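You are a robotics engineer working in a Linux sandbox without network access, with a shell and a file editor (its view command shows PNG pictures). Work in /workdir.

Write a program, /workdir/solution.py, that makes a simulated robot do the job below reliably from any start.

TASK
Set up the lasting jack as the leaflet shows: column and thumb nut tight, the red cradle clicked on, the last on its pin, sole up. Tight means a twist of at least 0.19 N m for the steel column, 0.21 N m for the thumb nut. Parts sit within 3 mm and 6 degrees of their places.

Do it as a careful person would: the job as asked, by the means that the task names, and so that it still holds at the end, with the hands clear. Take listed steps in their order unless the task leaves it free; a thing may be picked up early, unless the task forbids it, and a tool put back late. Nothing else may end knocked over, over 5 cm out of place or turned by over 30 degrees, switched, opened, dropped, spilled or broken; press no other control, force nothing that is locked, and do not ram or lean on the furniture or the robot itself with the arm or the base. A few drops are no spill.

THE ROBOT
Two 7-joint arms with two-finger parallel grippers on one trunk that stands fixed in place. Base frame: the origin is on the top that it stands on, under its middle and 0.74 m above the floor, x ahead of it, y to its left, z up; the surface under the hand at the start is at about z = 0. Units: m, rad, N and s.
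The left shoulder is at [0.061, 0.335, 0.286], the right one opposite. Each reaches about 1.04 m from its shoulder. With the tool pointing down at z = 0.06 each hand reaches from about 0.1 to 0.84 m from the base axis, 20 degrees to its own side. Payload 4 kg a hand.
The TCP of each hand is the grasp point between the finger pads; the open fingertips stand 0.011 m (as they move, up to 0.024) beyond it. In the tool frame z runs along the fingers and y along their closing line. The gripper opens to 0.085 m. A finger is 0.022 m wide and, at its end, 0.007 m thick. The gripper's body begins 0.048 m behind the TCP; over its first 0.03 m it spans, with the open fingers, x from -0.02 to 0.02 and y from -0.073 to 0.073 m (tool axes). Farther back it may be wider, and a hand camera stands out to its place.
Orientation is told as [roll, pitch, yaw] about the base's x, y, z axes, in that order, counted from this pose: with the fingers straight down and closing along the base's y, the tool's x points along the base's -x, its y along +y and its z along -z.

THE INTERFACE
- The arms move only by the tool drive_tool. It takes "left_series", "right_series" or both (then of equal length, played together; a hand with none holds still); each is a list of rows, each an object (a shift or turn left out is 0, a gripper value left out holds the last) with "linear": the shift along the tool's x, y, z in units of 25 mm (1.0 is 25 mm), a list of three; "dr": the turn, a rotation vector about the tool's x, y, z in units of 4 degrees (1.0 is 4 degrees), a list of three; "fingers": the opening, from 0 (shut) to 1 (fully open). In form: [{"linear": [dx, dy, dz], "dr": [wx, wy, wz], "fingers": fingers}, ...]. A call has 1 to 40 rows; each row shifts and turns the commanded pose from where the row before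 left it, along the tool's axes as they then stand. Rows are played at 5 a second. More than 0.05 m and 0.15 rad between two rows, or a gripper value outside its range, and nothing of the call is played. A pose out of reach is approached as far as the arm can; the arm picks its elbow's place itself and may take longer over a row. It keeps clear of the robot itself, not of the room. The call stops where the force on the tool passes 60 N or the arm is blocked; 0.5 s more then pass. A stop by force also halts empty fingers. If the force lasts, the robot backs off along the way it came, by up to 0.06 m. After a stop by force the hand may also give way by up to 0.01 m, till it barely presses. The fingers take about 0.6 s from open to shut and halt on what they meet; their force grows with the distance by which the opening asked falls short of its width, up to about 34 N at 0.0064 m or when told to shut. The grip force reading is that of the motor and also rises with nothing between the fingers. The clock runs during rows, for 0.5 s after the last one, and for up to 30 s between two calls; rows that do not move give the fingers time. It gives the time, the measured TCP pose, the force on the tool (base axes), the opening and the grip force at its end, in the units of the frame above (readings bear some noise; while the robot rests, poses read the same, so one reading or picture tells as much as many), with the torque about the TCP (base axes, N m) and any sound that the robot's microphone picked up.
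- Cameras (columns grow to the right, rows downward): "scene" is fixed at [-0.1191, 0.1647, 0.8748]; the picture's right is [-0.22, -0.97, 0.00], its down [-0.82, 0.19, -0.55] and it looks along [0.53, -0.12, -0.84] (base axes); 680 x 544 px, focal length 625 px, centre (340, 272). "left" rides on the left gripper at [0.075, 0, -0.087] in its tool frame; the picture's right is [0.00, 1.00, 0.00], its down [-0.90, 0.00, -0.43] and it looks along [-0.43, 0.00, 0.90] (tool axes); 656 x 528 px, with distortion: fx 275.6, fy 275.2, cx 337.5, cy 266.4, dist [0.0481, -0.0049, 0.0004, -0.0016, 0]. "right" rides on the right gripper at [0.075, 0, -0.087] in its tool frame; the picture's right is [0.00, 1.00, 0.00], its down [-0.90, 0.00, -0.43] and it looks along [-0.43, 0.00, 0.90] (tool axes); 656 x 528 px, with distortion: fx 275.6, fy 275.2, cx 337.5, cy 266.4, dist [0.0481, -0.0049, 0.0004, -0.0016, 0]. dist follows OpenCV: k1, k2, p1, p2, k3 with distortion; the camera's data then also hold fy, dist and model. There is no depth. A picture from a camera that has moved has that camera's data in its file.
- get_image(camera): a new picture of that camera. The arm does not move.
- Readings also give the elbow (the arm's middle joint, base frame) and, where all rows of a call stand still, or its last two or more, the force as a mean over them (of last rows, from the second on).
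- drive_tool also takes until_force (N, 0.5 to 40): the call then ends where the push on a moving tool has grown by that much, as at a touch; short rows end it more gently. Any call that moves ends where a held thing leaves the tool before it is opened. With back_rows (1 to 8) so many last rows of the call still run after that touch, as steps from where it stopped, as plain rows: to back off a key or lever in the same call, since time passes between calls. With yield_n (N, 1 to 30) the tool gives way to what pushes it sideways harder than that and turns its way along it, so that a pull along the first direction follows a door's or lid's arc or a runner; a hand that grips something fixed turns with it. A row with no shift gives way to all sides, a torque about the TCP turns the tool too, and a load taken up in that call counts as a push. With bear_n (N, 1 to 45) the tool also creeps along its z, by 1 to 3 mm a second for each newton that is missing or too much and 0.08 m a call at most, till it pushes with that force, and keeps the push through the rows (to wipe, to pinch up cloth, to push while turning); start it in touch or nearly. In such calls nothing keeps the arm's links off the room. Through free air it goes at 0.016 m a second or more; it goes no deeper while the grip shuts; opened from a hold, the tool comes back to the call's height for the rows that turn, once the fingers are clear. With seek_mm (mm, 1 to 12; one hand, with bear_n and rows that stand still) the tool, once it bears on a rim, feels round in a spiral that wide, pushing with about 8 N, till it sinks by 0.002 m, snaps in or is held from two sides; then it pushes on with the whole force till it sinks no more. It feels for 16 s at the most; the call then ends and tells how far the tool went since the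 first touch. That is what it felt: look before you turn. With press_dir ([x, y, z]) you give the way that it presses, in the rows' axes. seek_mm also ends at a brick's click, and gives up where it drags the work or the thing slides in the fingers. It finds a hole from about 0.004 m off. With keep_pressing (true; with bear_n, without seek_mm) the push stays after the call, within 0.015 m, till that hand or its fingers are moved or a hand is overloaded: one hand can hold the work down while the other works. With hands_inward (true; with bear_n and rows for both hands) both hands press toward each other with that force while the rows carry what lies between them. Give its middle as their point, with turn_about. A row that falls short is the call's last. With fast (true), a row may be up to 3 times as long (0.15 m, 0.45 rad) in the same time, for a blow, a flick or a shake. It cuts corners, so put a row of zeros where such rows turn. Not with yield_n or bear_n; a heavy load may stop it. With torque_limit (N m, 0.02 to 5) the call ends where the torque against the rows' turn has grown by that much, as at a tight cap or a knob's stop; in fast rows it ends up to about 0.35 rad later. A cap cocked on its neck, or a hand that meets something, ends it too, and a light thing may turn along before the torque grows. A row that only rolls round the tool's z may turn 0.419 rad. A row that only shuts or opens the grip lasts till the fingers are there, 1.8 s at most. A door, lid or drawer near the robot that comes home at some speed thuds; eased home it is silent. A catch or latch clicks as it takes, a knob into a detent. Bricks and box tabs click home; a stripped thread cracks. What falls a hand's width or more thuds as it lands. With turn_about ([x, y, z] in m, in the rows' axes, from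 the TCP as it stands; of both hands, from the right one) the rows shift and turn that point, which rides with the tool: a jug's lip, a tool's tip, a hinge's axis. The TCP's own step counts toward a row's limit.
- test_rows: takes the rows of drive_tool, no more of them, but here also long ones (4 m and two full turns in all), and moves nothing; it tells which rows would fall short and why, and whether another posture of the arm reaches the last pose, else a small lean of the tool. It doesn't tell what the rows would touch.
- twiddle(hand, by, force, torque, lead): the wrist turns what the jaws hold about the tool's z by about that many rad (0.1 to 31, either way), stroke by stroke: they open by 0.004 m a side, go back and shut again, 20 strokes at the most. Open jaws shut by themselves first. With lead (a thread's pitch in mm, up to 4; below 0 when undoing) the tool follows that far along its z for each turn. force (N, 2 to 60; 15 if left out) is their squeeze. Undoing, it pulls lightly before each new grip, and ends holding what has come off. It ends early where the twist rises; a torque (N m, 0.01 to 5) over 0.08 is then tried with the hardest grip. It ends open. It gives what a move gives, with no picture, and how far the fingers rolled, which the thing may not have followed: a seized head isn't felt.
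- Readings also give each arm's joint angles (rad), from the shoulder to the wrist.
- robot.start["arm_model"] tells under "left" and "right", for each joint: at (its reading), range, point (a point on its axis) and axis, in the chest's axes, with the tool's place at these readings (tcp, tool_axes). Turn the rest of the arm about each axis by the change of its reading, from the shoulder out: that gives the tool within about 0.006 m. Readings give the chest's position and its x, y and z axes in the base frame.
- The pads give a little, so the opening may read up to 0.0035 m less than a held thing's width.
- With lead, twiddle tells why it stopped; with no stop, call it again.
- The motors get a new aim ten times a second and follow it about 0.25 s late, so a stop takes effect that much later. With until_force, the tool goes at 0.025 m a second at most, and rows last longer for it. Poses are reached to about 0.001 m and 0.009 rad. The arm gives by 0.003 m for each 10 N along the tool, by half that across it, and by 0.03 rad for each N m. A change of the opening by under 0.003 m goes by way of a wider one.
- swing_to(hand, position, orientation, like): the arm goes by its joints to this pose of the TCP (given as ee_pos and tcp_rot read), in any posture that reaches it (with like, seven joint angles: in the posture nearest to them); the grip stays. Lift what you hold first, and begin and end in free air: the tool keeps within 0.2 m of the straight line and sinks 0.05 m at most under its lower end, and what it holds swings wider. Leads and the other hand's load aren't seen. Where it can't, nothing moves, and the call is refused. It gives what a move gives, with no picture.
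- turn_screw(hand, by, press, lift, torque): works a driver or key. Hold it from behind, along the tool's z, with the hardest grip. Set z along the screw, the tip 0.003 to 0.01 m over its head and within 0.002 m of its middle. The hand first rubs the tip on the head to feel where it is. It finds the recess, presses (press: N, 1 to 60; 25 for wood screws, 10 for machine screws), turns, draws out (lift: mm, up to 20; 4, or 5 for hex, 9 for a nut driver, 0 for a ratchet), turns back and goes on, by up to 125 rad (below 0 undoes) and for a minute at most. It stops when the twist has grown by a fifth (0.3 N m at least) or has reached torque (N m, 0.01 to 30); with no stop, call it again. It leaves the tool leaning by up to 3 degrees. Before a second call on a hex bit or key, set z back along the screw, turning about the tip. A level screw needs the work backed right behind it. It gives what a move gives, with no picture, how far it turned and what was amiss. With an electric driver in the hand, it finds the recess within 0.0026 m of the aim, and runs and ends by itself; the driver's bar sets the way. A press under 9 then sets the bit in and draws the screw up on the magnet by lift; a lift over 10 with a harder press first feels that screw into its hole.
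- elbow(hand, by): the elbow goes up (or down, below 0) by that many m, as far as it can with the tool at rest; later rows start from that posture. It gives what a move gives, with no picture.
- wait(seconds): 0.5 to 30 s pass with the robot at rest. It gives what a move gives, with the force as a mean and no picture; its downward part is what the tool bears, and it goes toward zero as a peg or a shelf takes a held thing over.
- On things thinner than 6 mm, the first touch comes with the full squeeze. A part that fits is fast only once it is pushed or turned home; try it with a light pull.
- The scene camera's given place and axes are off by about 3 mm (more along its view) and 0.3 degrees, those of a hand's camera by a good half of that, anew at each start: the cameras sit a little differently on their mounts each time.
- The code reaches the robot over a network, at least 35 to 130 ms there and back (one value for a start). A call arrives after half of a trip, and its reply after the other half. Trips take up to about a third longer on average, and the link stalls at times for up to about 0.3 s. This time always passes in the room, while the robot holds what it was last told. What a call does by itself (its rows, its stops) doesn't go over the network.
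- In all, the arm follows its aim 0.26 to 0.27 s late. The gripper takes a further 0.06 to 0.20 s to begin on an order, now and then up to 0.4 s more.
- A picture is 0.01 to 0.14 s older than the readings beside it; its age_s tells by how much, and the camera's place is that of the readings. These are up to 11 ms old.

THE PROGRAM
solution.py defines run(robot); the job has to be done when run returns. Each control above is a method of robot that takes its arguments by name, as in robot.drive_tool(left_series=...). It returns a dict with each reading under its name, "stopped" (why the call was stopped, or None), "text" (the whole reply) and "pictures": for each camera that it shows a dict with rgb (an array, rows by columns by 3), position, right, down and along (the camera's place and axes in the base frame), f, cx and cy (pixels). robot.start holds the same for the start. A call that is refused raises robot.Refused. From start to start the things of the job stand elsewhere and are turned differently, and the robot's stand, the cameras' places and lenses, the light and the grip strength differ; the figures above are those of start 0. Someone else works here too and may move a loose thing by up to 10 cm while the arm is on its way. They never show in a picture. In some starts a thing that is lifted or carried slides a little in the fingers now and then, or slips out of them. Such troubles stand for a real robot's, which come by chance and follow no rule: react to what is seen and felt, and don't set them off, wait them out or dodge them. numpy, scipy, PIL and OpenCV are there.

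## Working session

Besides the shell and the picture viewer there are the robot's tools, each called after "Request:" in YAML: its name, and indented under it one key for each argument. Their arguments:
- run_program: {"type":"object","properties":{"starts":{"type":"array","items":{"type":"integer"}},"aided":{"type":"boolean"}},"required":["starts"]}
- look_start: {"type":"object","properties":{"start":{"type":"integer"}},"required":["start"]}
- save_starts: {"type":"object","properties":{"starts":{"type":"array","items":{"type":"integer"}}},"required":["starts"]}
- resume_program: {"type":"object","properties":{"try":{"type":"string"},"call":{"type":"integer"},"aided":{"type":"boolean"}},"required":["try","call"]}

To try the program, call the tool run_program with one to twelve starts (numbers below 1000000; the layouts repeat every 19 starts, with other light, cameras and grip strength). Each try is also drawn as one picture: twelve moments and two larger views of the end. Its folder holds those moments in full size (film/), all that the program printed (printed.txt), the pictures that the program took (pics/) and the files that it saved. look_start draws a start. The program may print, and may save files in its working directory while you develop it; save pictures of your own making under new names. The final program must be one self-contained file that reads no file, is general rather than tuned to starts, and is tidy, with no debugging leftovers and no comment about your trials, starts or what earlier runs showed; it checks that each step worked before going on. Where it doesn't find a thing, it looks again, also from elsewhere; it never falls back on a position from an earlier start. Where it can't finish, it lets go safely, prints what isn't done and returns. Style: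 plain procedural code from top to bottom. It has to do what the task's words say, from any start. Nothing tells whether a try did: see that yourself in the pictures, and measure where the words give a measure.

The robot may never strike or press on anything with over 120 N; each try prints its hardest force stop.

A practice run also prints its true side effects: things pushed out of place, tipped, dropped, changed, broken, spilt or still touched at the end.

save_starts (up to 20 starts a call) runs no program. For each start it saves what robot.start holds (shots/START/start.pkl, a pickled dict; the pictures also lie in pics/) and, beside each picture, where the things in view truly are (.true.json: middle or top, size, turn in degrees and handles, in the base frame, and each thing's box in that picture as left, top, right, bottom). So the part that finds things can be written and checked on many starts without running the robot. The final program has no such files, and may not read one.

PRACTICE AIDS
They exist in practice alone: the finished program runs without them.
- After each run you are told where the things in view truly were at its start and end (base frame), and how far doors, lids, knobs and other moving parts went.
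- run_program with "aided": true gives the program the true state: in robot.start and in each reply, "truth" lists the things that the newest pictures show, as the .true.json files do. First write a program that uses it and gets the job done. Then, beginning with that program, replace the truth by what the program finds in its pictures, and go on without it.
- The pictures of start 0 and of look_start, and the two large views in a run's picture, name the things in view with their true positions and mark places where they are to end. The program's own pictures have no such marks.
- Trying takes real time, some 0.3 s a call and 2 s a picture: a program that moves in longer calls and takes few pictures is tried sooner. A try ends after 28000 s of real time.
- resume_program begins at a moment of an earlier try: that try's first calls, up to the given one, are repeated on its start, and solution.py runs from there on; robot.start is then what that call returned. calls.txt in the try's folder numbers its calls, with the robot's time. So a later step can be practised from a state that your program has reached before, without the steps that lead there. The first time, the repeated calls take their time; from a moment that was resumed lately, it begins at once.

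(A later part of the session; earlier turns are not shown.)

```bash
cd /workdir; cat src/f_job.py
```

```text
# ---------------------------------------------------------------- handling the parts

def go_in(hand, goal, grip):
    """Brings the open fingers round a part, gently."""
    set_fingers(hand, spread_for(grip))
    if not (settle(hand, backed(goal, 0.035), 0.001) and settle(hand, goal, 0.0006)):
        glide(hand, backed(goal, HOVER))
        raise Trouble(f"the fingers met something on their way to the {grip['name']}")


def close_on(hand, grip, T):
    """Shuts the fingers on the part at T and notes how they hold it."""
    set_fingers(hand, 0)
    found = opening(hand)
    if not -0.006 < found - grip["width"] < 0.003 + 0.08 * grip["width"]:
        set_fingers(hand, spread_for(grip))
        glide(hand, backed(tool(hand), HOVER))
        raise Trouble(f"the fingers closed to {found * 1000:.0f} mm, which is not the {grip['name']}")
    # The pads turn and centre the part; only what lies along them stays as it was.
    off = inverse(T @ grip["grasp"]) @ tool(hand)
    along_pads = pose(off[:3, 3] * (1, 0, 1), turn_between(np.eye(4), off) * (0, 1, 0))
    HELD[hand] = dict(grip, grasp=grip["grasp"] @ along_pads)


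def rise(hand, most=0.2):
    """Lifts the hand straight up until it and its load are clear of their neighbours."""
    T, q, balls, packed = tool(hand), joints(hand), obstacles(hand), carried_boxes(hand)
    height = 0.04
    for higher in np.arange(0.04, most, 0.02):
        q = drivable(hand, q, [raised(T, higher)], packed, balls, -1)
        if q is None:
            break
        height = higher
        if arm_gap(hand, q, packed, balls) > 0.022:
            break
    lift(hand, height)


def lift(hand, height):
    """Lifts the held part, but leaves it where it is if it is caught."""
    stopped = glide(hand, raised(tool(hand), height), until_force=14)
    check_hold(hand)
    if stopped:
        name = HELD[hand]["name"]
        let_go(hand)
        raise Trouble(f"the {name} did not come free")


def pick_up(hand, grip, q):
    """Lifts a part after a last look at it and at its neighbours."""
    name = grip["name"]
    ready(hand)
    travel(hand, q)
    picture = take_picture(hand)
    T, worth = best_fit(name, WHERE[name], [picture])
    shifted = gap(T, WHERE[name]) > 0.004 or apart(T, WHERE[name]) > 0.1
    if worth < (0.5 if shifted else 0.42 if len(SETBACKS) < 3 else 0.3):
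        lose(name)
    else:
        WHERE[name] = T
    review([picture], name)
    if shifted or MISSING:
        raise Trouble(f"the {' and the '.join(MISSING) or name} did not lie as expected")
    try:
        go_in(hand, T @ grip["grasp"], grip)
        close_on(hand, grip, T)
    except Trouble:
        lose(name)
        raise
    del WHERE[name]
    rise(hand)


def check_grasp(hand, others=(), doubt=False):
    """Looks whether the part has slid in the fingers; one camera judges depth poorly, so in doubt two are used."""
    name, axes = HELD[hand]["name"], tool(hand)[:3, :3]
    pictures = [take_picture(hand), *others]
    check_hold(hand)
    before = held_pose(hand)
    spread = (0.005, 0.002, 0.005, 0.08, 0.1, 0.05) if name == "last" else (0.004, 0.0003, 0.004, 0.01, 0.06, 0.01)

    def change(T, picture):
        view = inverse(camera_pose(picture))
        places = [pixels(picture, apply(view @ pose_, MODEL[name]["skin"])) for pose_ in (before, T)]
        return np.linalg.norm(places[0] - places[1], axis=1).mean()

    if not others:
        after, worth = best_fit(name, before, pictures, spread, axes)
        if not doubt and name not in ("slide", "last") and worth > 0.45 and change(after, pictures[0]) < 2.5:
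            return
        pictures += look_at_load(hand)
        park(OTHER[hand])
    fits = [best_fit(name, before, pictures, spread, axes)]
    for swivel in (0.25, -0.25, 0.5, -0.5, 0.8, -0.8, 1.2, -1.2) if fits[0][1] < 0.45 else ():
        turned = tool(hand) @ pose(turn=(0, swivel, 0)) @ inverse(HELD[hand]["grasp"])
        fits.append(best_fit(name, turned, pictures, spread, axes))
    after, worth = max(fits[:1] + [f for f in fits[1:] if f[1] > 0.55],
                       key=lambda f: sum(agreement(name, f[0], [picture]) for picture in pictures))
    if len(pictures) > 1 and worth > SURE and (name == "last" or change(after, pictures[0]) > 2.5
                                              or change(after, pictures[1]) > 1.2):
        HELD[hand]["grasp"] = inverse(after) @ tool(hand)


def let_go(hand):
    """Opens the fingers a little and draws the hand back."""
    WHERE[HELD[hand]["name"]] = held_pose(hand)
    set_fingers(hand, spread_for(HELD.pop(hand)))
    glide(hand, backed(tool(hand), HOVER))


def put_down(hand, rest=np.eye(4), useful=lambda T: True):
    """Sets the held part on a free place of the bench, resting in this way if it can."""
    park(OTHER[hand])
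    grip = HELD[hand]
    name, near = grip["name"], tool(hand)[:3, 3]
    others = resting_poses(name) + [lowered(name, held_pose(hand))]
    found = putting(hand, grip, near, rest, useful)
    for drop, other in product((0.0, 0.01, 0.03), others):
        found = found or putting(hand, grip, near, other, spots=20, drop=drop)
    if found is None:
        raise Trouble(f"there is no place to put the {name} down")
    T, q = found
    travel(hand, q)
    check_grasp(hand)
    if settle(hand, raised(T, 0.012) @ grip["grasp"], 0.001):
        glide(hand, raised(T, -0.006) @ grip["grasp"], 0.002, until_force=4)
    check_hold(hand)
    let_go(hand)
    WHERE[name] = pose(WHERE[name][:3, 3] * (1, 1, 0)) @ lowered(name, T)


def meet(giver, takes):
    """Brings the empty hand before the held part, with a free way in to one of these grips; gives that grip."""
    taker, name = OTHER[giver], HELD[giver]["name"]
    for _ in range(3):
        found = meeting(giver, HELD[giver], takes)
        if found is None:
            break
        q_give, q_take, take = found
        travel(giver, q_give)
        if opening(taker) < OPEN - 0.003:
            set_fingers(taker, OPEN)
        travel(taker, q_take)
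        check_grasp(giver, [take_picture(taker)])
        goal, fingers = held_pose(giver) @ take["grasp"], spread_hand(take)
        q = drivable(taker, joints(taker), [backed(goal, 0.035)], fingers, obstacles(taker), -0.001)
        if q is not None and drivable(taker, q, [goal], fingers, obstacles(taker, (name,)), -0.001) is not None:
            return take
        park(taker)
    raise Trouble(f"there is no room to pass the {name} from hand to hand")


def pass_over(giver, takes):
    """Hands the held part to the other hand, which takes it with one of these grips."""
    taker, take = OTHER[giver], meet(giver, takes)
    T = held_pose(giver)
    go_in(taker, T @ take["grasp"], take)
    check_hold(giver)
    close_on(taker, take, T)
    set_fingers(giver, spread_for(HELD.pop(giver)))
    glide(giver, backed(tool(giver), HOVER))
    check_grasp(taker, [take_picture(giver)])
    park(giver)


def nudge(name, hand, q, poses):
    """Pushes a part along the bench with shut fingers and looks where it has come to lie."""
    ready(hand)
    set_fingers(hand, 0)
    travel(hand, q)
    start, end, away = poses
    if settle(hand, start, 0.001):
        glide(hand, end, until_force=6)
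    glide(hand, pose(tool(hand)[:3, 3] - end[:3, 3]) @ away)
    lose(name)
    search(name)


def fetch(name):
    """Gets the part into a hand that can fit it, and tells which."""
    for _ in range(5):
        plan = plan_for(name)
        hand = plan["hand"]
        if "nudge" in plan:
            nudge(name, hand, plan["q"], plan["nudge"])
            continue
        pick_up(hand, plan["grip"], plan["q"])
        if "takes" in plan:
            pass_over(hand, plan["takes"])
            hand = OTHER[hand]
        if "rest" not in plan:
            return hand
        put_down(hand, plan["rest"], plan.get("useful", lambda T: True))
    raise Trouble(f"the {name} could not be brought into a hand the right way")


def free_hands():
    """After a setback: puts down what is still held, and opens and lifts the empty hands."""
    for hand in sorted(HANDS, key=HELD.__contains__):
        check_hold(hand)
        if hand in HELD:
            put_down(hand)
        elif tool(hand)[2, 3] < 0.3:
            set_fingers(hand, max(opening(hand), 0.03))
            goal = raised(tool(hand), max(0.0, 0.2 - tool(hand)[2, 3]))
            if drivable(hand, joints(hand), [goal], carried_boxes(hand), obstacles(hand), 0.002) is not None:
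                glide(hand, goal)


# ---------------------------------------------------------------- fitting the parts

SEATED = 0.0028  # how far above its seat a part may be seen and count as home


def off_seat(name, T):
    """How far a pose is beside and above the part's seat, and by what angle it is turned from it."""
    shift = centre(name, T) - centre(name, seat(name))
    if MODEL[name]["round"]:
        angle = np.arccos(np.clip(T[2, 2], -1, 1))
    else:
        angle = min(apart(T, seat(name) @ turn) for turn in symmetries(name))
    return np.linalg.norm(shift[:2]), shift[2], angle


def started(name, T, height):
    """Whether the part at T is in line with its seat and less than this height above it."""
    beside, above, angle = off_seat(name, T)
    return beside < 0.0025 and -0.004 < above < height and angle < 0.08


def insert(hand, target):
    """Lowers the held part onto its stud or into its hole, as far as it slides."""
    name, planned = HELD[hand]["name"], tool(hand)
    stop = THREAD[name][0] if name in THREAD else 0.0
    # The cradle is pressed home afterwards, and the last sinks the rest of the way by its own weight.
    enough, leeway = {"cradle": (ENTRY[name] - 0.002, 0.001), "last": (0.004, 0.006)}.get(name, (stop + 0.0015, 0.001))

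    def above():
        check_hold(hand)
        return off_seat(name, held_pose(hand))[1]

    for width in (0, 3, 5, 7):
        if name == "last" and (width or SETBACKS):
            confirm("pin", [])  # lifting the last off it may have drawn it out
        check_grasp(hand, doubt=width > 0)
        grasp = HELD[hand]["grasp"]
        if apart(target @ grasp, planned) > 0.25:
            raise Trouble(f"the {name} has turned in the fingers")
        if settle(hand, raised(target, ENTRY[name] + 0.004) @ grasp):
            glide(hand, raised(target, stop - 0.003) @ grasp, 0.003, until_force=4)
        if above() > enough and (width or above() < ENTRY[name] - 0.003):
            drive(hand, [{}] * 10, bear_n=10, seek_mm=max(width, 2), press_dir=(-tool(hand)[2, :3]).tolist())
            check_grasp(hand)
        if above() < enough + leeway:
            return
        lift(hand, max(0.01, ENTRY[name] + 0.025 - above()))
    raise Trouble(f"the {name} did not go onto its place")


def take_in_place(name):
    """Grips a part that already sits on its stud or peg; gives the hand, its pose at the seat and the stroke."""
    for hand, grip in product(HANDS, grips(name, seat(name))[:1]):
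        found = fitting(hand, grip)
        if found:
            target, q, stroke = found
            ready(hand)
            travel(hand, q)
            T = raised(target, off_seat(name, WHERE[name])[1])
            go_in(hand, T @ grip["grasp"], grip)
            close_on(hand, grip, T)
            del WHERE[name]
            return hand, target, stroke
    raise Trouble(f"no hand can reach the {name} on the jack")


def screw_down(hand, target, stroke):
    """Screws the held part home stroke by stroke; tells whether it bore the twist that counts as tight."""
    grip = HELD[hand]
    travel_left, pitch, tight = THREAD[grip["name"]]
    start = pointing(np.r_[target[:2, 3], tool(hand)[2, 3]], -UP, unit(tool(hand)[:3, 1] * (1, 1, 0)))
    lowest = start[2, 3] - min(travel_left, max(0.0, off_seat(grip["name"], held_pose(hand))[1]) + 0.001)
    snug = 0.12  # a twist that the free thread doesn't take

    def twist():
        check_hold(hand)
        return READ[hand + "_ft_torque"][2]

    def reach_back():
        here = tool(hand)
        back = rows_between(here, here @ spin(turn_between(here, start)[2]), turn_step=0.4)
        drive(hand, [{"fingers": spread_for(grip) / OPEN}] + back + [{}] * 2)
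        glide(hand, start)

    def run_down():
        """A quick stroke; tells whether it met resistance."""
        reach_back()
        end = backed(start, -0.0005 - pitch * stroke / (2 * np.pi)) @ spin(stroke)
        rows = [{"fingers": 0}] + rows_between(start, end, turn_step=0.35) + [{}]
        stopped = drive(hand, rows, torque_limit=0.25)["stopped"]
        start[2, 3] = max(lowest, start[2, 3] - pitch * abs(turn_between(start, tool(hand))[2]) / (2 * np.pi))
        return twist() > snug or stopped

    def tighten():
        """A stroke in small steps, from which the hand doesn't spring back; gives the most twist read at rest."""
        reach_back()
        set_fingers(hand, 0)
        most = 0.0
        for _ in range(9):
            if most < tight + 0.12:
                drive(hand, rows_between(start, start @ spin(0.085), turn_step=0.045) + [{}])
                most = max(most, twist())
        return most

    borne = []
    for _ in range(int(1.5 * travel_left / pitch * 2 * np.pi / stroke) + 6):
        if borne and borne[-1] > snug or run_down():
            borne.append(tighten())
            if max(borne) > tight + 0.12 or sum(most > snug for most in borne) > 4:
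                break
    return max(borne, default=0) > tight + 0.05


def press_home(hand):
    """Presses the held cradle down until it clicks; tells whether it did or holds against a light pull."""
    for force in (10, 18, 26):
        if not {"snap", "click"} & set(HEARD):
            drive(hand, [{}] * 6, bear_n=force, press_dir=(-tool(hand)[2, :3]).tolist())
    if {"snap", "click"} & set(HEARD):
        return True
    glide(hand, raised(tool(hand), 0.004), until_force=2.5)
    held = glide(hand, raised(tool(hand), 0.004), 0.001, until_force=2.5)
    return bool(held)


def confirm(name, pictures):
    """Checks in these pictures, and in more if need be, that the part sits at its place."""
    for attempt in range(4):
        # A view from above tells little about the height of the last.
        if attempt or not pictures or name == "last":
            pictures += look_again(centre(name, seat(name)), 0.25, pictures, UP if len(pictures) == 1 else None)
        T, worth = on_its_way(name, pictures)
        if worth > SURE and started(name, T, SEATED):
            return
    if name in DONE:
        DONE.remove(name)
    lose(name)
    raise Trouble(f"the {name} is not seen at its place")


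def fit(name):
    """Does one step of the leaflet and checks it."""
    HEARD.clear()
    for lost in sorted(MISSING, key=lambda other: other != name):
        search(lost)
    fastened = name in THREAD or name == "cradle"
    if not fastened and started(name, WHERE[name], SEATED):
        return
    if fastened and started(name, WHERE[name], ENTRY[name] - 0.001):
        hand, target, stroke = take_in_place(name)
    else:
        hand = fetch(name)
        found = fitting(hand, HELD[hand])
        if found is None:
            raise Trouble(f"the {hand} hand cannot bring the {name} to its place")
        target, q, stroke = found
        travel(hand, q)
        insert(hand, target)
    try:
        fast = screw_down(hand, target, stroke) if name in THREAD else not fastened or press_home(hand)
    finally:
        if hand in HELD:
            let_go(hand)
    WHERE[name] = seat(name)
    set_fingers(hand, OPEN)
    confirm(name, [take_picture(hand)])
    if not fast:
        raise Trouble(f"the {name} is not fast yet")


def assemble():
    """Works through the steps in their order, with fresh attempts where one fails."""
    for _ in range(50):
        name = next((name for name in ORDER if name not in DONE), None)
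        if name is None or len(SETBACKS) > 15:
            return
        try:
            if SETBACKS:
                free_hands()
            fit(name)
            WHERE[name] = seat(name)
            DONE.append(name)
            SETBACKS.clear()
        except (Trouble, ValueError) as trouble:
            print(f"Setback: {trouble}.")
            SETBACKS.append(trouble)


def withdraw():
    """Leaves nothing in the hands and takes both arms away from the work."""
    for step, *arguments in ((free_hands,), (free_hands,), (park, "left"), (park, "right")):
        try:
            if step is park or HELD:
                step(*arguments)
        except Trouble as trouble:
            print(f"While withdrawing: {trouble}.")


def run(robot):
    for state in (READ, MOUNT, ROOM, WHERE, HELD, MISSING, DONE, SETBACKS):
        state.clear()
    LINK["robot"] = robot
    READ.update(robot.start)
    learn_arms(robot.start)
    ROOM["planes"] = np.array([np.r_[UP, 0]])
    try:
        survey()
        assemble()
    except Trouble as trouble:
        print(f"Giving up: {trouble}.")
    withdraw()
    missing = [name for name in ORDER if name not in DONE]
    print(f"Not done: {', '.join(missing)}." if missing else "The jack is set up.")
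```

```bash
cd /workdir; cat src/d_look.py
```

```text
# ---------------------------------------------------------------- looking around

SURE = 0.36  # the agreement from which on a pose is believed
SIGHT = unit(np.array([-0.2, 0.0, 1.0]))  # in the tool frame: the middle of the view past the fingers


def leaning(azimuth, tilt, yaw):
    """A tool orientation: pointing down at this yaw, then tilted to point toward the azimuth."""
    return pose(turn=tilt * np.array([np.sin(azimuth), -np.cos(azimuth), 0])) @ spin(yaw) @ DOWN


ORIENTATIONS = [leaning(azimuth, tilt, yaw) for tilt in (0, 0.45, 0.9)
                for azimuth in np.arange(8 if tilt else 1) * np.pi / 4 for yaw in np.arange(12) * np.pi / 6]


def apart(A, B):
    """The angle between two orientations."""
    return np.arccos(np.clip((np.trace(A[:3, :3].T @ B[:3, :3]) - 1) / 2, -1, 1))


def ready(hand):
    """Opens this hand and gets the other arm out of the way, unless that holds a part."""
    if OTHER[hand] not in HELD:
        park(OTHER[hand])
    if opening(hand) < OPEN - 0.003:
        set_fingers(hand, OPEN)


def parked_arm(hand):
    return arm_balls(hand, PARKED, OPEN)


def look(hand, target, distance, cost):
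    """A list with a picture of the target from the cheapest orientation that is free to take, if there is one."""
    balls = obstacles(hand, other_arm=None if OTHER[hand] in HELD else parked_arm(OTHER[hand]))
    packed = pack(hand_boxes(OPEN))
    screens = balls[(np.linalg.norm(balls[:, :3] - target, axis=1) > 0.05) & (balls[:, 2] > 0.05)]
    for R in sorted(ORIENTATIONS, key=cost):
        sight = R[:3, :3] @ SIGHT
        T = pose(target - distance * sight) @ R @ pose(-CAMERA_AT)
        along = np.clip((target - screens[:, :3]) @ sight, 0, distance)
        if (np.linalg.norm(target - along[:, None] * sight - screens[:, :3], axis=1) - screens[:, 3]).min() < 0.015:
            continue
        for q in postures(hand, T, (0.0, 0.3, -0.3)):
            if T[2, 3] > 0.06 and arm_gap(hand, q, packed, balls) > 0.03:
                ready(hand)
                travel(hand, q)
                return [take_picture(hand)]
    return []


def look_again(target, distance, earlier, across=None):
    """A picture of the target from a direction unlike those of the earlier ones: from above, or across an axis."""
    sights = [unit(target - camera_pose(picture)[:3, 3]) for picture in earlier]

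    def remoteness(hand):
        return (np.linalg.norm(target[:2] - ARM[hand]["shoulder"][:2])
                + 0.25 * (np.abs(joints(hand) - PARKED).max() < 0.15))

    def cost(hand, R):
        sight = R[:3, :3] @ SIGHT
        likeness = sum(max(0, 0.6 - np.linalg.norm(sight - other)) for other in sights)
        return 0.3 * apart(R, tool(hand)) + 8 * likeness + (2 * R[2, 2] if across is None else 6 * abs(sight @ across))

    for hand in sorted(HANDS, key=remoteness):
        pictures = hand not in HELD and look(hand, target, distance, lambda R: cost(hand, R))
        if pictures:
            return pictures
    return []


def look_at_load(holder):
    """A list with a picture of a held part by the other hand, taken across the holder's own line of sight."""
    hand, T = OTHER[holder], tool(holder)
    target = centre(HELD[holder]["name"], held_pose(holder))
    own = unit(target - apply(T, CAMERA_AT))
    # The fingers hide a small part from their two sides.
    hiding = T[:3, 1] * (MODEL[HELD[holder]["name"]]["size"] < 0.1)
    return look(hand, target, 0.24, lambda R: abs(R[:3, :3] @ SIGHT @ own) + 0.6 * abs(R[:3, :3] @ SIGHT @ hiding)
                + 0.1 * apart(R, tool(hand)))


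def overview(hand, shift=0.0):
    """Pictures of the whole bench from this hand, taken from well above all that can stand on it."""
    ready(hand)
    pictures = []
    for eye, azimuth, tilt, yaw in (((0.48, 0.20, 0.50), -0.13, 0.64, np.pi), ((0.45, 0.14, 0.48), -0.5, 0.17, np.pi),
                                    ((0.30, 0.14, 0.50), -2.3, 0.15, np.pi), ((0.30, 0.27, 0.50), 1.6, 0.5, 4.2)):
        side = SIDE[hand]
        T = pose((eye[0] - shift, side * (eye[1] - shift), eye[2])) @ leaning(side * azimuth, tilt, side * yaw)
        for q in postures(hand, T @ pose(-CAMERA_AT)):
            travel(hand, q)
            pictures.append(screened(take_picture(hand)))
            break
    return pictures


def calibrate(pictures):
    """Fits the plate's pose and the cameras' mounts together."""
    cameras = HANDS + ("scene",)

    def mount(x, camera):
        return pose(*x[3 + 6 * cameras.index(camera):][:6].reshape(2, 3))

    def plate(x):
        return WHERE["plate"] @ pose((x[0], x[1], 0), (0, 0, x[2]))

    spread = np.r_[0.005, 0.005, 0.03, np.repeat([0.002, 0.003, 0.002, 0.003, 0.004, 0.006], 3)]
    x = fit_edges("plate", pictures, lambda x, p: inverse(p["place"] @ mount(x, p["camera"])) @ plate(x),
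                  spread, (8, 5, 3, 2, 1.5, 1.5))
    WHERE["plate"] = plate(x)
    MOUNT.update({camera: mount(x, camera) for camera in cameras})


def find_workplace():
    """Finds the plate, the leaflet and the bench's edges and calibrates the cameras; gives the pictures taken."""
    park("left")
    pictures = [take_picture("scene")]
    for shift in (0.0, 0.06, -0.04):
        pictures += overview("right", shift) + overview("left", shift)
        T, worth = find("plate", pictures)
        if worth < 0.3:
            continue
        WHERE["plate"] = T
        if not map_bench(pictures):
            continue
        heading, close = np.arctan2(T[1, 0], T[0, 0]), []
        for hand in HANDS:
            for distance, tilt, yaw in ((0.27, 0, -np.pi / 2), (0.3, 0.45, np.pi), (0.27, 0, np.pi / 2)):
                wanted = leaning(-SIDE[hand] * np.pi / 2, tilt, heading + yaw)
                close += look(hand, apply(T, PLATE_TOP * UP), distance, lambda R: apart(R, wanted))
        pictures += map(screened, close)
        calibrate(pictures)
        if agreement("plate", WHERE["plate"], close) > SURE:
            return pictures
        MOUNT.clear()
    raise Trouble("the plate and the leaflet were not both found")


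def survey():
    """Finds out where everything stands."""
    for hand in HANDS:
        glide(hand, raised(tool(hand), max(0.0, 0.36 - tool(hand)[2, 3])), 0.04)
    pictures = find_workplace()
    for name in ("last", "cradle", "slide", "column", "nut", "pin", "spacer", "holder"):
        T, worth = find(name, pictures)
        if worth > SURE:
            WHERE[name] = T
        elif name in ORDER:
            MISSING[name] = (WHERE["plate"] if T is None else T)[:3, 3]


def lose(name):
    MISSING[name] = centre(name, WHERE.pop(name)) * (1, 1, 0)


def in_full_view(name, picture):
    """Whether the picture shows the part's place from near by, with nothing in front of it."""
    view, distance = inverse(camera_pose(picture)), gap(camera_pose(picture), WHERE[name])
    at = pixels(picture, apply(view @ WHERE[name], MODEL[name]["cloud"]))
    others = np.vstack([apply(view @ T, MODEL[other]["cloud"]) for other, T in WHERE.items() if other != name])
    others = pixels(picture, others[np.linalg.norm(others, axis=1) < distance])
    covered = np.all((others > at.min(0)) & (others < at.max(0)), axis=1).any()
    return distance < 0.45 and shown(picture, at).mean() > 0.9 and not covered


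def review(pictures, but):
    """Notes the loose parts that the pictures no longer show at their places."""
    for name in ORDER:
        if name in WHERE and name not in DONE and name != but and len(SETBACKS) < 4:
            matches = [colour_match(name, picture, *probes(name, WHERE[name], picture)[:2])
                       for picture in pictures if in_full_view(name, picture)]
            if matches and max(matches) < 0.1:
                lose(name)


def on_its_way(name, pictures):
    """The part's likeliest pose on the line along which it is fitted, and how well that agrees."""
    views, best = best_views(centre(name, seat(name)), pictures, 3), (seat(name), 0.0)
    for height in np.arange(0, ENTRY[name] + 0.002, 0.004):
        T = refine(name, raised(seat(name), height), views, (4e-4, 4e-4, 0.004, 0.005, 0.005, 0.03), (3, 2, 1.5))
        worth = agreement(name, T, views)
        if worth > best[1] + 0.04:
            best = (T, worth)
    return best


def ring_marks(T, picture):
    """How clearly the picture shows the groove and the edge of the knurling round a column that lies at T."""
    eye = apply(inverse(T), camera_pose(picture)[:3, 3])
    angles = np.arctan2(eye[1], eye[0]) + np.linspace(-0.9, 0.9, 19)
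    rings = np.vstack([np.c_[0.016 * np.cos(angles), 0.016 * np.sin(angles), np.full(19, z)] for z in (0.018, 0.0515)])
    at, higher = (pixels(picture, apply(inverse(camera_pose(picture)) @ T, rings + z * UP)) for z in (0, 0.001))
    offsets, clear = edge_offsets(picture, at, unit(higher - at), 3)
    return np.mean(clear * ramp(np.abs(offsets), 2.5, 1.5) * shown(picture, at))


def which_way_round(name, T, views):
    """Tells the two ends of the column or the nut apart by close views from the side; gives its pose and worth."""
    close = []
    for _ in range(2):
        close += look_again(centre(name, T), 0.2, close, T[:3, 2])
    close += views[:2 - len(close)]
    turned = T @ pose((0, 0, MODEL[name]["vertices"][:, 2].max()), (np.pi, 0, 0))
    return max((best_fit(name, U, close) for U in (T, turned)),
               key=lambda f: f[1] + (name == "column") * sum(ring_marks(f[0], picture) for picture in close))


def examine(name, T, views):
    """Settles from close views how a part lies; gives its pose and how well that agrees."""
    T, worth = best_fit(name, T, views)
    if name in THREAD and worth > SURE:
        T, from_side = which_way_round(name, T, views)
        worth = (worth + from_side) / 2
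    if box_gap(T, pack(part_boxes(name, np.eye(4))), standing_things()) < 0.01:
        # It may be propped up by its neighbour.
        propped, better = best_fit(name, T, views, LOOSE)
        if better > agreement(name, T, views) + 0.06 and apply(propped, MODEL[name]["vertices"])[:, 2].min() > -0.002:
            return propped, better
    return T, worth


def look_at_unseen(pictures):
    """A list with a picture of a wide patch of the bench that none of these pictures shows, if there is one."""
    ticks = [np.arange(low + 0.02, high, 0.03) for low, high in ROOM["bench"].T]
    cells = apply(WHERE["plate"], np.reshape(np.meshgrid(*ticks, [0.01]), (3, -1)).T)
    cells = cells[np.any(np.abs(apply(inverse(WHERE["leaflet"]), cells)[:, :2]) > (0.22, 0.11), axis=1)]
    for picture in map(screened, pictures):
        local = apply(inverse(camera_pose(picture)), cells)
        cells = cells[~shown(picture, pixels(picture, local)) | (np.linalg.norm(local, axis=1) > 0.7)]
    crowd = (np.linalg.norm(cells[:, None] - cells, axis=2) < 0.12).sum(1)
    for cell in cells[np.argsort(-crowd * RANDOM.uniform(0.2, 1, len(cells)))[:25]]:
        picture = look_again(cell, 0.35, [])
        if picture:
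            return picture
    return []


def sweeps(near, pictures):
    """Yields ever wider views: the place where a part was last known, the whole bench, its hidden corners."""
    yield look_again(near + 0.02 * UP, 0.3, [])
    yield look_again(near + 0.02 * UP, 0.4, pictures)
    for hand in HANDS:
        yield overview(hand, RANDOM.uniform(-0.04, 0.06))
    for _ in range(6):
        yield look_at_unseen(pictures)


def search(name):
    """Looks for a part until it is found, following up each likely sighting with close views."""
    rests, pictures, examined = resting_poses(name), [], []
    for stage, more in enumerate(sweeps(MISSING[name], pictures)):
        pictures += more
        for _ in range(5 if more else 0):
            places = [centre(name, T) for T, _ in examined]
            T, worth = max(find(name, pictures, rests, places), on_its_way(name, pictures), key=lambda f: f[1])
            if worth < (0.42 if stage < 3 else 0.3) or any(gap(T, other) < 0.005 for other, _ in examined):
                break
            views = [p for p in best_views(centre(name, T), pictures, 3) if gap(camera_pose(p), T) < 0.45]
            closer = look_again(centre(name, T), 0.3, views) if len(views) < 2 else []
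            pictures += closer
            if not closer:
                examined.append(examine(name, T, views) if views else (T, 0.0))
                if examined[-1][1] > 0.5:
                    break
        T, worth = max(examined, key=lambda f: f[1], default=(None, 0.0))
        if worth > (0.5 if stage < 5 else SURE):
            WHERE[name] = T
            del MISSING[name]
            review(pictures, name)
            return
    raise Trouble(f"the {name} was not found")
```

```bash
cd /workdir; cat src/c_see.py
```

```text
# ---------------------------------------------------------------- pictures

CAMERA_AT = np.array([0.075, 0.0, -0.087])
CAMERA_AXES = pose(turn=(0, -np.arctan2(0.4305, 0.9026), 0)) @ spin(np.pi / 2)


def take_picture(camera):
    """A picture with its camera's data, with the parts of it that the robot hides marked."""
    if camera in HANDS:
        drive(camera, [{}] * 2)
    given = call("get_image", camera=camera)["pictures"][camera]
    axes = squared_up(np.column_stack([given["right"], given["down"], given["along"]]))
    place = pose(given["position"], axes)
    if camera in HANDS:
        place[:3, 3] = tool(camera)[:3, 3] + axes @ CAMERA_AXES[:3, :3].T @ CAMERA_AT
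    rgb = cv2.GaussianBlur(given["rgb"].astype(np.float32), (0, 0), 0.7) + 4
    picture = dict(camera=camera, place=place, rgb=rgb, maps={}, bend=np.array(given.get("dist", np.zeros(5))),
                   focal=np.array([given["f"], given.get("fy", given["f"])]),
                   middle=np.array([given["cx"], given["cy"]]))

    red, green, blue = cv2.split(np.log(rgb[::4, ::4]))
    woody = (np.abs(red - green - 0.3) < 0.16) & (np.abs(green - blue - 0.36) < 0.2) & (green > 3.7)
    if woody.mean() > 0.15 or (camera, "wood") not in ROOM:
        ROOM[camera, "wood"] = np.median(rgb[::4, ::4][woody], 0) if woody.any() else np.array([125, 96, 70])
    picture["wood"] = ROOM[camera, "wood"]

    picture["hidden"] = np.zeros(rgb.shape[:2], np.uint8)
    hide_robot(picture)
    return picture


def hide_robot(picture):
    """Marks the robot in the picture, except where it is only the background of a brightly coloured load."""
    view = inverse(picture["place"])
    loads = [centre(grip["name"], held_pose(hand)) for hand, grip in HELD.items()
             if MODEL[grip["name"]]["colour"] not in ("steel", "black")]
    depth = np.linalg.norm(apply(view, loads[0])) + 0.02 if loads else np.inf
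    balls = np.vstack([stand_balls()] + [limb_balls(forward(hand, joints(hand))[1]) for hand in HANDS])
    pieces = [point + 1.08 * radius * GLOBE for point, radius in zip(apply(view, balls[:, :3]), balls[:, 3])
              if point[2] > 0.3 * np.linalg.norm(point)]
    pieces += [apply(view @ tool(hand) @ box, LATTICE * (np.array(half) + 0.7 * padding))
               for hand in HANDS for box, half, padding in hand_boxes(opening(hand))]
    for piece in pieces:
        cover(picture, piece[np.linalg.norm(piece, axis=1) < depth])


LATTICE = np.reshape(np.meshgrid(*[np.linspace(-1, 1, 7)] * 3), (3, -1)).T
SQUARE = LATTICE[LATTICE[:, 2] == 0, :2]
GLOBE = unit(LATTICE[np.abs(LATTICE).max(1) == 1][::3])


def cover(picture, local):
    """Marks as hidden what lies within the outline of these points (in the camera's frame)."""
    local = local[(local[:, 2] > 0.4 * np.linalg.norm(local, axis=1)) & (local[:, 2] > 0.012)]
    if len(local) > 2:
        cv2.fillConvexPoly(picture["hidden"], cv2.convexHull(pixels(picture, local).round().astype(np.int32)), 1)


def screened(picture, pieces=()):
    """The picture with the leaflet and these pieces, each a cloud of points, marked as hidden too."""
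    picture = dict(picture, hidden=picture["hidden"].copy())
    if "leaflet" in WHERE:
        pieces = [*pieces, apply(WHERE["leaflet"], MODEL["leaflet"]["cloud"] * (1.02, 1.04, 1.02))]
    for piece in pieces:
        cover(picture, apply(inverse(camera_pose(picture)), piece))
    return picture


def camera_pose(picture):
    return picture["place"] @ MOUNT.get(picture["camera"], np.eye(4))


def pixels(picture, local):
    """Where points of the camera's frame appear."""
    depth = np.maximum(local[..., 2], 0.3 * np.linalg.norm(local, axis=-1))
    x, y = local[..., 0] / depth, local[..., 1] / depth
    k1, k2, p1, p2, k3 = picture["bend"]
    r2 = x * x + y * y
    grow = 1 + r2 * (k1 + r2 * (k2 + r2 * k3))
    bent = [x * grow + 2 * p1 * x * y + p2 * (r2 + 2 * x * x), y * grow + p1 * (r2 + 2 * y * y) + 2 * p2 * x * y]
    return np.stack(bent, -1) * picture["focal"] + picture["middle"]


def seen_at(picture, pixel, height):
    """The point at this height that a pixel shows, or None."""
    flat = cv2.undistortPoints(np.reshape((pixel - picture["middle"]) / picture["focal"], (1, 1, 2)),
                               np.eye(3), picture["bend"]).ravel()
    C = camera_pose(picture)
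    ray = C[:3, :3] @ np.r_[flat, 1]
    return C[:3, 3] + ray * (height - C[2, 3]) / ray[2] if ray[2] < -0.2 else None


def sample(image, at, outside=0.0):
    shape = at.shape[:-1] + image.shape[2:]
    if not at.size:
        return np.zeros(shape, np.float32)
    flat = np.reshape(at, (-1, at.shape[-2], 2)).astype(np.float32)
    return cv2.remap(image, flat, None, cv2.INTER_LINEAR, borderValue=outside).reshape(shape)


def shown(picture, at):
    return sample(picture["hidden"], at, outside=1) == 0


def ramp(value, low, high):
    return np.clip((value - low) / (high - low), 0, 1)


def colour_map(picture, colour):
    """How much each pixel looks like a material, judged against the bench's wood."""
    if colour not in picture["maps"]:
        red, light, blue = cv2.split(np.log(picture["rgb"] / picture["wood"]).astype(np.float32))
        redder, yellower = red - light, light - blue
        colder = -redder - yellower
        picture["maps"][colour] = {
            "wood": lambda: ramp(np.abs(redder), 0.2, 0.1) * ramp(np.abs(yellower), 0.3, 0.15),
            "pine": lambda: ramp(light - cv2.blur(light, (15, 15)), -0.15, -0.4) * ramp(np.abs(redder), 0.3, 0.2),
            "green": lambda: ramp(redder, -0.15, -0.3) * ramp(yellower, -0.05, 0.2),
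            "red": lambda: ramp(redder, 0.2, 0.5) * ramp(yellower, 0.3, 0.1),
            "brass": lambda: ramp(yellower - 0.8 * redder, 0.12, 0.35) * ramp(redder, -0.27, -0.17),
            "blue": lambda: ramp(colder, 0.65, 0.85),
            "steel": lambda: ramp(colder, 0.22, 0.42) * ramp(colder, 0.85, 0.7) * ramp(light, -0.8, -0.5),
            "black": lambda: ramp(colder, 0.85, 0.72) * np.maximum(ramp(light, -0.1, -0.35) * ramp(colder, 0.15, 0.35),
                                                                   ramp(light, -0.9, -1.25) * ramp(colder, -0.35, -0.2)),
        }[colour]()
    return picture["maps"][colour]


# ---------------------------------------------------------------- matching a model to pictures

def unhidden(model, points, eye, front):
    """Which points the model's own faces leave in sight of the eye."""
    corners = model["corners"][front]
    u_side, v_side, to_eye = corners[:, 1] - corners[:, 0], corners[:, 2] - corners[:, 0], eye - corners[:, 0]
    rays = points - eye
    det = rays @ np.cross(v_side, u_side).T + 1e-30
    lever = np.cross(to_eye, u_side)
    u, v = rays @ np.cross(v_side, to_eye).T / det, rays @ lever.T / det
    along = (v_side * lever).sum(1) / det
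    limit = 1 - 0.0007 / np.linalg.norm(rays, axis=1)
    return ~((u >= 0) & (v >= 0) & (u + v <= 1) & (along > 0) & (along < limit[:, None])).any(1)


def outline(model, picture, placed):
    """The edge samples in sight when the model stands at `placed` in the camera's frame.

    Gives their numbers, pixels and normals in the picture, and which faces are turned to the camera.
    """
    eye = inverse(placed)[:3, 3]
    front = (model["normals"] * (eye - model["corners"][:, 0])).sum(1) > 0
    one, two = front[model["pair"].T]
    index = np.flatnonzero((one != two) | (one & model["crease"]))
    index = index[unhidden(model, model["edge"][index], eye, front)]
    at = pixels(picture, apply(placed, model["edge"][index]))
    along = unit(pixels(picture, apply(placed, model["edge"][index] + 1e-4 * model["tangent"][index])) - at)
    return index, at, np.c_[-along[:, 1], along[:, 0]], front


def edge_offsets(picture, at, normals, reach):
    """How far along its normal each point is from the likeliest edge, and how clear that edge is."""
    steps = np.arange(-reach - 1, reach + 1.01, 0.5)
    profile = sample(picture["rgb"], at[:, None] + normals[:, None] * steps[:, None]) / picture["wood"][1]
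    slope = np.linalg.norm(profile[:, 2:] - profile[:, :-2], axis=2)
    steps = steps[2:-2]
    peak = (slope[:, 1:-1] >= slope[:, :-2]) & (slope[:, 1:-1] >= slope[:, 2:])
    best = np.argmax(np.sqrt(slope[:, 1:-1]) * peak * np.exp(-(steps / reach) ** 2), 1)
    row = np.arange(len(at))
    before, top, after = slope[row, best], slope[row, best + 1], slope[row, best + 2]
    finer = np.clip(0.5 * (before - after) / np.minimum(before - 2 * top + after, -1e-9), -0.5, 0.5)
    return steps[best] + 0.5 * finer, ramp(top * peak[row, best], 0.03, 0.11)


def fit_edges(name, pictures, placed, spread, reaches):
    """The values x that lay the model's edges on those of the pictures.

    placed(x, picture) is the model's pose in the camera's frame; x is expected within `spread` of zero.
    """
    model, spread = MODEL[name], np.array(spread, float)
    x = np.zeros(len(spread))
    for reach in reaches:
        slopes, misses, weights = [], [], []
        for picture in pictures:
            index, at, normals, _ = outline(model, picture, placed(x, picture))
            keep = shown(picture, at + 2 * normals) & shown(picture, at - 2 * normals)
            if keep.sum() < 5:
                continue
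            points, at, normals = model["edge"][index[keep]], at[keep], normals[keep]
            offsets, clear = edge_offsets(picture, at, normals, reach)
            moved = [pixels(picture, apply(placed(x + step, picture), points)) for step in 1e-5 * np.eye(len(x))]
            slopes.append(((np.array(moved) - at) * normals).sum(2).T / 1e-5)
            misses.append(offsets)
            weights.append(clear * (0.2 if picture["camera"] == "scene" else 1))
        if not slopes:
            break
        J, miss, weight = np.vstack(slopes), np.concatenate(misses), np.concatenate(weights)
        step = np.zeros(len(x))
        for scale in (1.0, 0.5, 0.3, 0.3):
            w = weight / (1 + ((miss - J @ step) / (scale * reach)) ** 2) / reach
            step = np.linalg.solve(J.T * w @ J + np.diag(spread ** -2.0), J.T * w @ miss - x / spread ** 2)
        x = x + step
    return x


ON_BENCH = (0.02, 0.02, 1e-5, 1e-5, 1e-5, 0.2)
LOOSE = (0.01, 0.01, 0.004, 0.08, 0.08, 0.1)


def refine(name, T, pictures, spread=ON_BENCH, reaches=(5, 3, 2, 1.5), axes=np.eye(3)):
    """The pose near T that fits the pictures best; `spread` is its freedom along and about the axes."""
    pivot = pose(centre(name, T), axes)

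    def moved(x):
        return pivot @ pose(x[:3], x[3:]) @ inverse(pivot) @ T

    fitted = moved(fit_edges(name, pictures, lambda x, p: inverse(camera_pose(p)) @ moved(x), spread, reaches))
    return fitted @ spin(-turn_between(T, fitted)[2]) if MODEL[name]["round"] else fitted


def probes(name, T, picture):
    """Pixels that should have the part's colour, pixels beside them that should not, and its edges."""
    model = MODEL[name]
    placed = inverse(camera_pose(picture)) @ T
    index, at, normals, front = outline(model, picture, placed)
    # Upright steel faces mirror the bench, so only those turned upward show the steel's colour.
    painted = front & ((model["normals"] @ T[2, :3] > 0.4) | (model["colour"] != "steel"))
    skin = model["skin"][painted[model["on_face"]]][:150]
    skin = skin[unhidden(model, skin, inverse(placed)[:3, 3], front)]
    one, two = painted[model["pair"][index].T]
    beside = (at + normals * np.where(one, 2.5, -2.5)[:, None])[one != two]
    return pixels(picture, apply(placed, skin)), beside, at, normals


def colour_match(name, picture, inside, beside):
    """How well the colours agree with the probes; these may be stacked for many shifts."""
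    image = colour_map(picture, MODEL[name]["colour"])
    means = []
    for at, doubt in ((inside, 0.0), (beside, 0.5)):
        free = shown(picture, at)
        means.append(((sample(image, at) * free).sum(-1) + 3 * doubt) / (free.sum(-1) + 3))
    return means[0] * (1 - means[1])


def agreement(name, T, pictures):
    """How well the pictures bear out this pose, from 0 to 1."""
    total, weight = 0.0, 1e-9
    for picture in pictures:
        inside, beside, at, normals = probes(name, T, picture)
        free = shown(picture, at)
        if free.sum() < max(10, 0.25 * len(at)):
            continue
        offsets, clear = edge_offsets(picture, at[free], normals[free], 2.5)
        edges = np.mean(clear * ramp(np.abs(offsets), 1.8, 0.7))
        colours = edges if name == "holder" else colour_match(name, picture, inside, beside)
        share = free.mean() ** 2 / gap(camera_pose(picture), T) ** 2
        total, weight = total + share * np.sqrt(edges * colours), weight + share
    return total / weight


def best_fit(name, T, pictures, spread=ON_BENCH, axes=np.eye(3)):
    """Refines the pose and tries jumps from there, as edges can lock onto their neighbours; gives pose and worth."""
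    def fitted(start):
        result = refine(name, start, pictures, spread, (7, 5, 3, 2, 1.5), axes)
        return result, agreement(name, result, pictures)

    def jumps(start):
        found = [pose(size * axes[:, k]) for k in range(3) if spread[k] > 0.003 for size in (0.007, -0.007)]
        if spread is ON_BENCH and MODEL[name]["size"] > 0.1:
            # A long part may also have been matched end for end, or too far along.
            middle = pose(apply(start, MODEL[name]["boxes"][0][0][:3, 3]))
            found += [pose(size * start[:3, 0] * (1, 1, 0)) @ middle @ spin(turn) @ inverse(middle)
                      for size in (0, 0.017, -0.017) for turn in (0, np.pi) if size or turn]
        return [jump @ start for jump in found]

    best = fitted(T)
    for _ in range(3):
        if best[1] > 0.72:
            break
        other = max(map(fitted, jumps(best[0])), key=lambda f: f[1])
        if other[1] < best[1] + 0.03:
            break
        best = other
    return best


def best_views(point, pictures, count):
    """The pictures that show the place from nearest."""
    ring = point + 0.015 * GLOBE[::6]
    rated = [(shown(p, pixels(p, apply(inverse(camera_pose(p)), ring))).mean()
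              / np.linalg.norm(camera_pose(p)[:3, 3] - point), i) for i, p in enumerate(pictures)]
    return [pictures[i] for worth, i in sorted(rated, reverse=True)[:count] if worth > 0.5]


def resting_poses(name):
    """The ways in which the part can lie on a flat top, the one it was set out in first."""
    model = MODEL[name]
    facets = ConvexHull(model["vertices"]).equations
    heights = -(facets[:, :3] @ model["centre"] + facets[:, 3])
    feet = model["centre"] + facets[:, :3] * heights[:, None]
    stable = (feet @ facets[:, :3].T + facets[:, 3]).max(1) < 2e-5
    # The spacer is the same both ways up, and the pin doesn't come to stand on its tip.
    poses, downs = [np.eye(4)], [-UP, UP] if name in ("spacer", "pin") else [-UP]
    for facet in facets[stable][np.argsort(heights[stable])]:
        n = facet[:3]
        if all(abs(n[2] - m[2]) > 0.1 if model["round"] else n @ m < 0.95 for m in downs):
            downs.append(n)
            axis = np.cross(n, -UP) if n[2] < 0.999 else np.array([1.0, 0, 0])
            poses.append(pose((0, 0, -facet[3]), unit(axis) * np.arccos(np.clip(-n[2], -1, 1))))
    return poses


def on_bench(point, border=0.0):
    if "bench" not in ROOM:
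        return True
    local = apply(inverse(WHERE["plate"]), point)[..., :2]
    return np.all((local > ROOM["bench"][0] + border) & (local < ROOM["bench"][1] - border), axis=-1)


def patches(name, pictures):
    """Patches that have the part's colour and about its size: the two clearest at each place."""
    model, found = MODEL[name], []
    # Known things of the same colour are left out; the rails and studs on the plate are of steel.
    alike = [apply(T @ box, LATTICE * half) for other, T in WHERE.items()
             for k, (box, half) in enumerate(MODEL[other]["boxes"])
             if other != name and ("steel" if other == "plate" and k else MODEL[other]["colour"]) == model["colour"]]
    for picture in pictures:
        mask = (colour_map(picture, model["colour"]) > 0.5) & (screened(picture, alike)["hidden"] == 0)
        _, _, stats, middles = cv2.connectedComponentsWithStats(mask.astype(np.uint8))
        for (left, top, width, height, area), middle in zip(stats[1:], middles[1:]):
            point = seen_at(picture, middle, 0.015) if area > 8 else None
            if point is None or not on_bench(point, -0.03):
                continue
            scale = np.linalg.norm(point - camera_pose(picture)[:3, 3]) / picture["focal"][0]
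            share = np.sqrt(area) * scale / model["size"]
            # The holder has the bench's colour; it gives itself away by its small dark hole.
            if 0.12 < share < 1.5 and (name != "holder" or share < 0.28 and area > 0.36 * max(width, height) ** 2):
                whole = shown(picture, (left - 2, top - 2) + (SQUARE + 1) / 2 * (width + 3, height + 3)).mean()
                found.append((whole ** 4 * np.sqrt(area), point, picture, middle))
    chosen = []
    for patch in sorted(found, key=lambda f: -f[0]):
        if sum(np.linalg.norm(patch[1] - other[1]) < 0.02 + 0.2 * model["size"] for other in chosen) < 2:
            chosen.append(patch)
    return [(picture, middle) for _, _, picture, middle in chosen]


def lying_at(picture, pixel, height):
    """The point that a pixel shows, if it is this high over the bench or over a flat top of the jack."""
    for name in ("column", "slide", "plate"):
        if name in DONE or name == "plate" and "bench" in ROOM:
            box, half = MODEL[name]["boxes"][0]
            point = seen_at(picture, pixel, apply(WHERE[name] @ box, half * UP)[2] + height)
            if np.all(np.abs(apply(inverse(WHERE[name] @ box), point)[:2]) < half[:2] + 0.003):
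                return point
    return seen_at(picture, pixel, height)


def guesses(name, picture, middle, rest):
    """Rough poses in which the part, resting so on the bench or on the plate, would make this patch; best first."""
    model, found = MODEL[name], []
    plain = model["round"] and abs(rest[2, 2]) > 0.99
    for yaw in [0] if plain else np.arange(0, np.pi / 2 if name == "holder" else 2 * np.pi, np.pi / 12):
        T = spin(yaw) @ rest
        up = model["normals"][model["on_face"]] @ T[2, :3] > (0.4 if model["colour"] == "steel" else -0.3)
        heart = apply(T, model["skin"][up].mean(0))
        point = (seen_at if name == "plate" else lying_at)(picture, middle, heart[2])
        T = pose(point - heart) @ T
        shift = np.zeros(2)
        if name == "holder":
            worth = agreement(name, T, [picture])
        else:
            inside, beside, at, _ = probes(name, T, picture)
            for share in (0.2, 0.05):
                shifts = shift + SQUARE * share * np.ptp(at, axis=0).max()
                worths = colour_match(name, picture, inside + shifts[:, None], beside + shifts[:, None])
                worth, shift = worths.max(), shifts[worths.argmax()]
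        moved = seen_at(picture, middle + shift, point[2])
        if moved is not None and worth > 0.15:
            found.append((worth, pose(moved - point) @ T))
    return [T for _, T in sorted(found, key=lambda f: -f[0])]


def find(name, pictures, rests=(np.eye(4),), ruled_out=()):
    """Searches the pictures for a part; gives its likeliest pose and how well that agrees."""
    def views_of(T):
        return best_views(centre(name, T), pictures, 3)

    def promise(T):
        if name == "holder":
            return agreement(name, T, views_of(T))
        return np.mean([colour_match(name, p, *probes(name, T, p)[:2]) for p in views_of(T)] or [0])

    fitted, places = [], patches(name, pictures)
    for rest in rests:
        rough = [T for picture, middle in places for T in guesses(name, picture, middle, rest)[:4]
                 if not taken(name, centre(name, T), ruled_out)]
        for T in sorted(rough, key=promise, reverse=True)[:10 if len(rests) == 1 else 4]:
            fitted.append(refine(name, T, views_of(T), ON_BENCH, (7, 5, 3, 2)))
    fitted = sorted(fitted, key=lambda T: agreement(name, T, views_of(T)), reverse=True)[:3]
    return max((best_fit(name, T, views_of(T)) for T in fitted), key=lambda f: f[1], default=(None, 0.0))


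def taken(name, point, ruled_out):
    """Whether this place is ruled out, or known to be filled by the robot's stand or another part."""
    places = [centre(other, T) for other, T in WHERE.items() if other not in (name, "plate")] + list(ruled_out)
    balls = np.vstack([stand_balls(), as_balls(np.reshape(places, (-1, 3)), 0.02)])
    return np.any(np.linalg.norm(balls[:, :3] - point, axis=1) < balls[:, 3])


# ---------------------------------------------------------------- the bench

def map_bench(pictures):
    """Finds the bench's edges, the leaflet and the wall behind it from where wood is seen; tells whether it did."""
    cell, plate = 0.005, WHERE["plate"]
    ticks = np.arange(-1, 1.001, cell)
    grid = apply(plate, np.stack(np.meshgrid(ticks, ticks, [0.0]), -1)[:, :, 0])
    wood = np.zeros(grid.shape[:2], np.float32)
    for picture in pictures:
        at = pixels(picture, apply(inverse(camera_pose(picture)), grid))
        wood = np.maximum(wood, sample(colour_map(picture, "wood"), at) * shown(picture, at))
    solid = cv2.morphologyEx((wood > 0.9).astype(np.uint8), cv2.MORPH_OPEN, np.ones((7, 7)))
    _, labels, stats, _ = cv2.connectedComponentsWithStats(solid)
    top = labels == 1 + np.argmax(stats[1:, 4])
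    spans = [ticks[top.sum(axis) * cell > 0.2] for axis in (0, 1)]
    ROOM["bench"] = np.array([[span[0] for span in spans], [span[-1] for span in spans]])

    x, y = np.meshgrid(*[np.arange(-55, 56) * cell] * 2)
    best = (-np.inf, None)
    for yaw in np.radians(np.arange(-60, 61, 3)):
        across, deep = np.abs(x * np.cos(yaw) + y * np.sin(yaw)), y * np.cos(yaw) - x * np.sin(yaw)
        foot = (across < 0.21) & (deep > -0.096) & (deep < -0.03)
        front = (across < 0.21) & (deep < -0.096) & (deep > -0.13)
        sides = (across > 0.21) & (across < 0.245) & (deep > -0.096) & (deep < -0.03)
        fit = cv2.filter2D(wood, -1, (front / front.sum() + sides / sides.sum()) / 2 - foot / foot.sum())
        row, column = np.unravel_index(fit.argmax(), fit.shape)
        if fit.max() > best[0]:
            best = (fit.max(), plate @ pose((ticks[column], ticks[row], 0), (0, 0, yaw)))
    if best[0] < 0.55:
        return False
    WHERE["leaflet"] = refine("leaflet", best[1], pictures, (0.01, 0.01, 1e-5, 1e-5, 1e-5, 0.04))
    pictures[:] = map(screened, pictures)
    wall = -plate[:3, 1]
    ROOM["planes"] = np.array([np.r_[UP, 0], np.r_[wall, ROOM["bench"][1, 1] - wall @ plate[:3, 3]]])
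    return True
```

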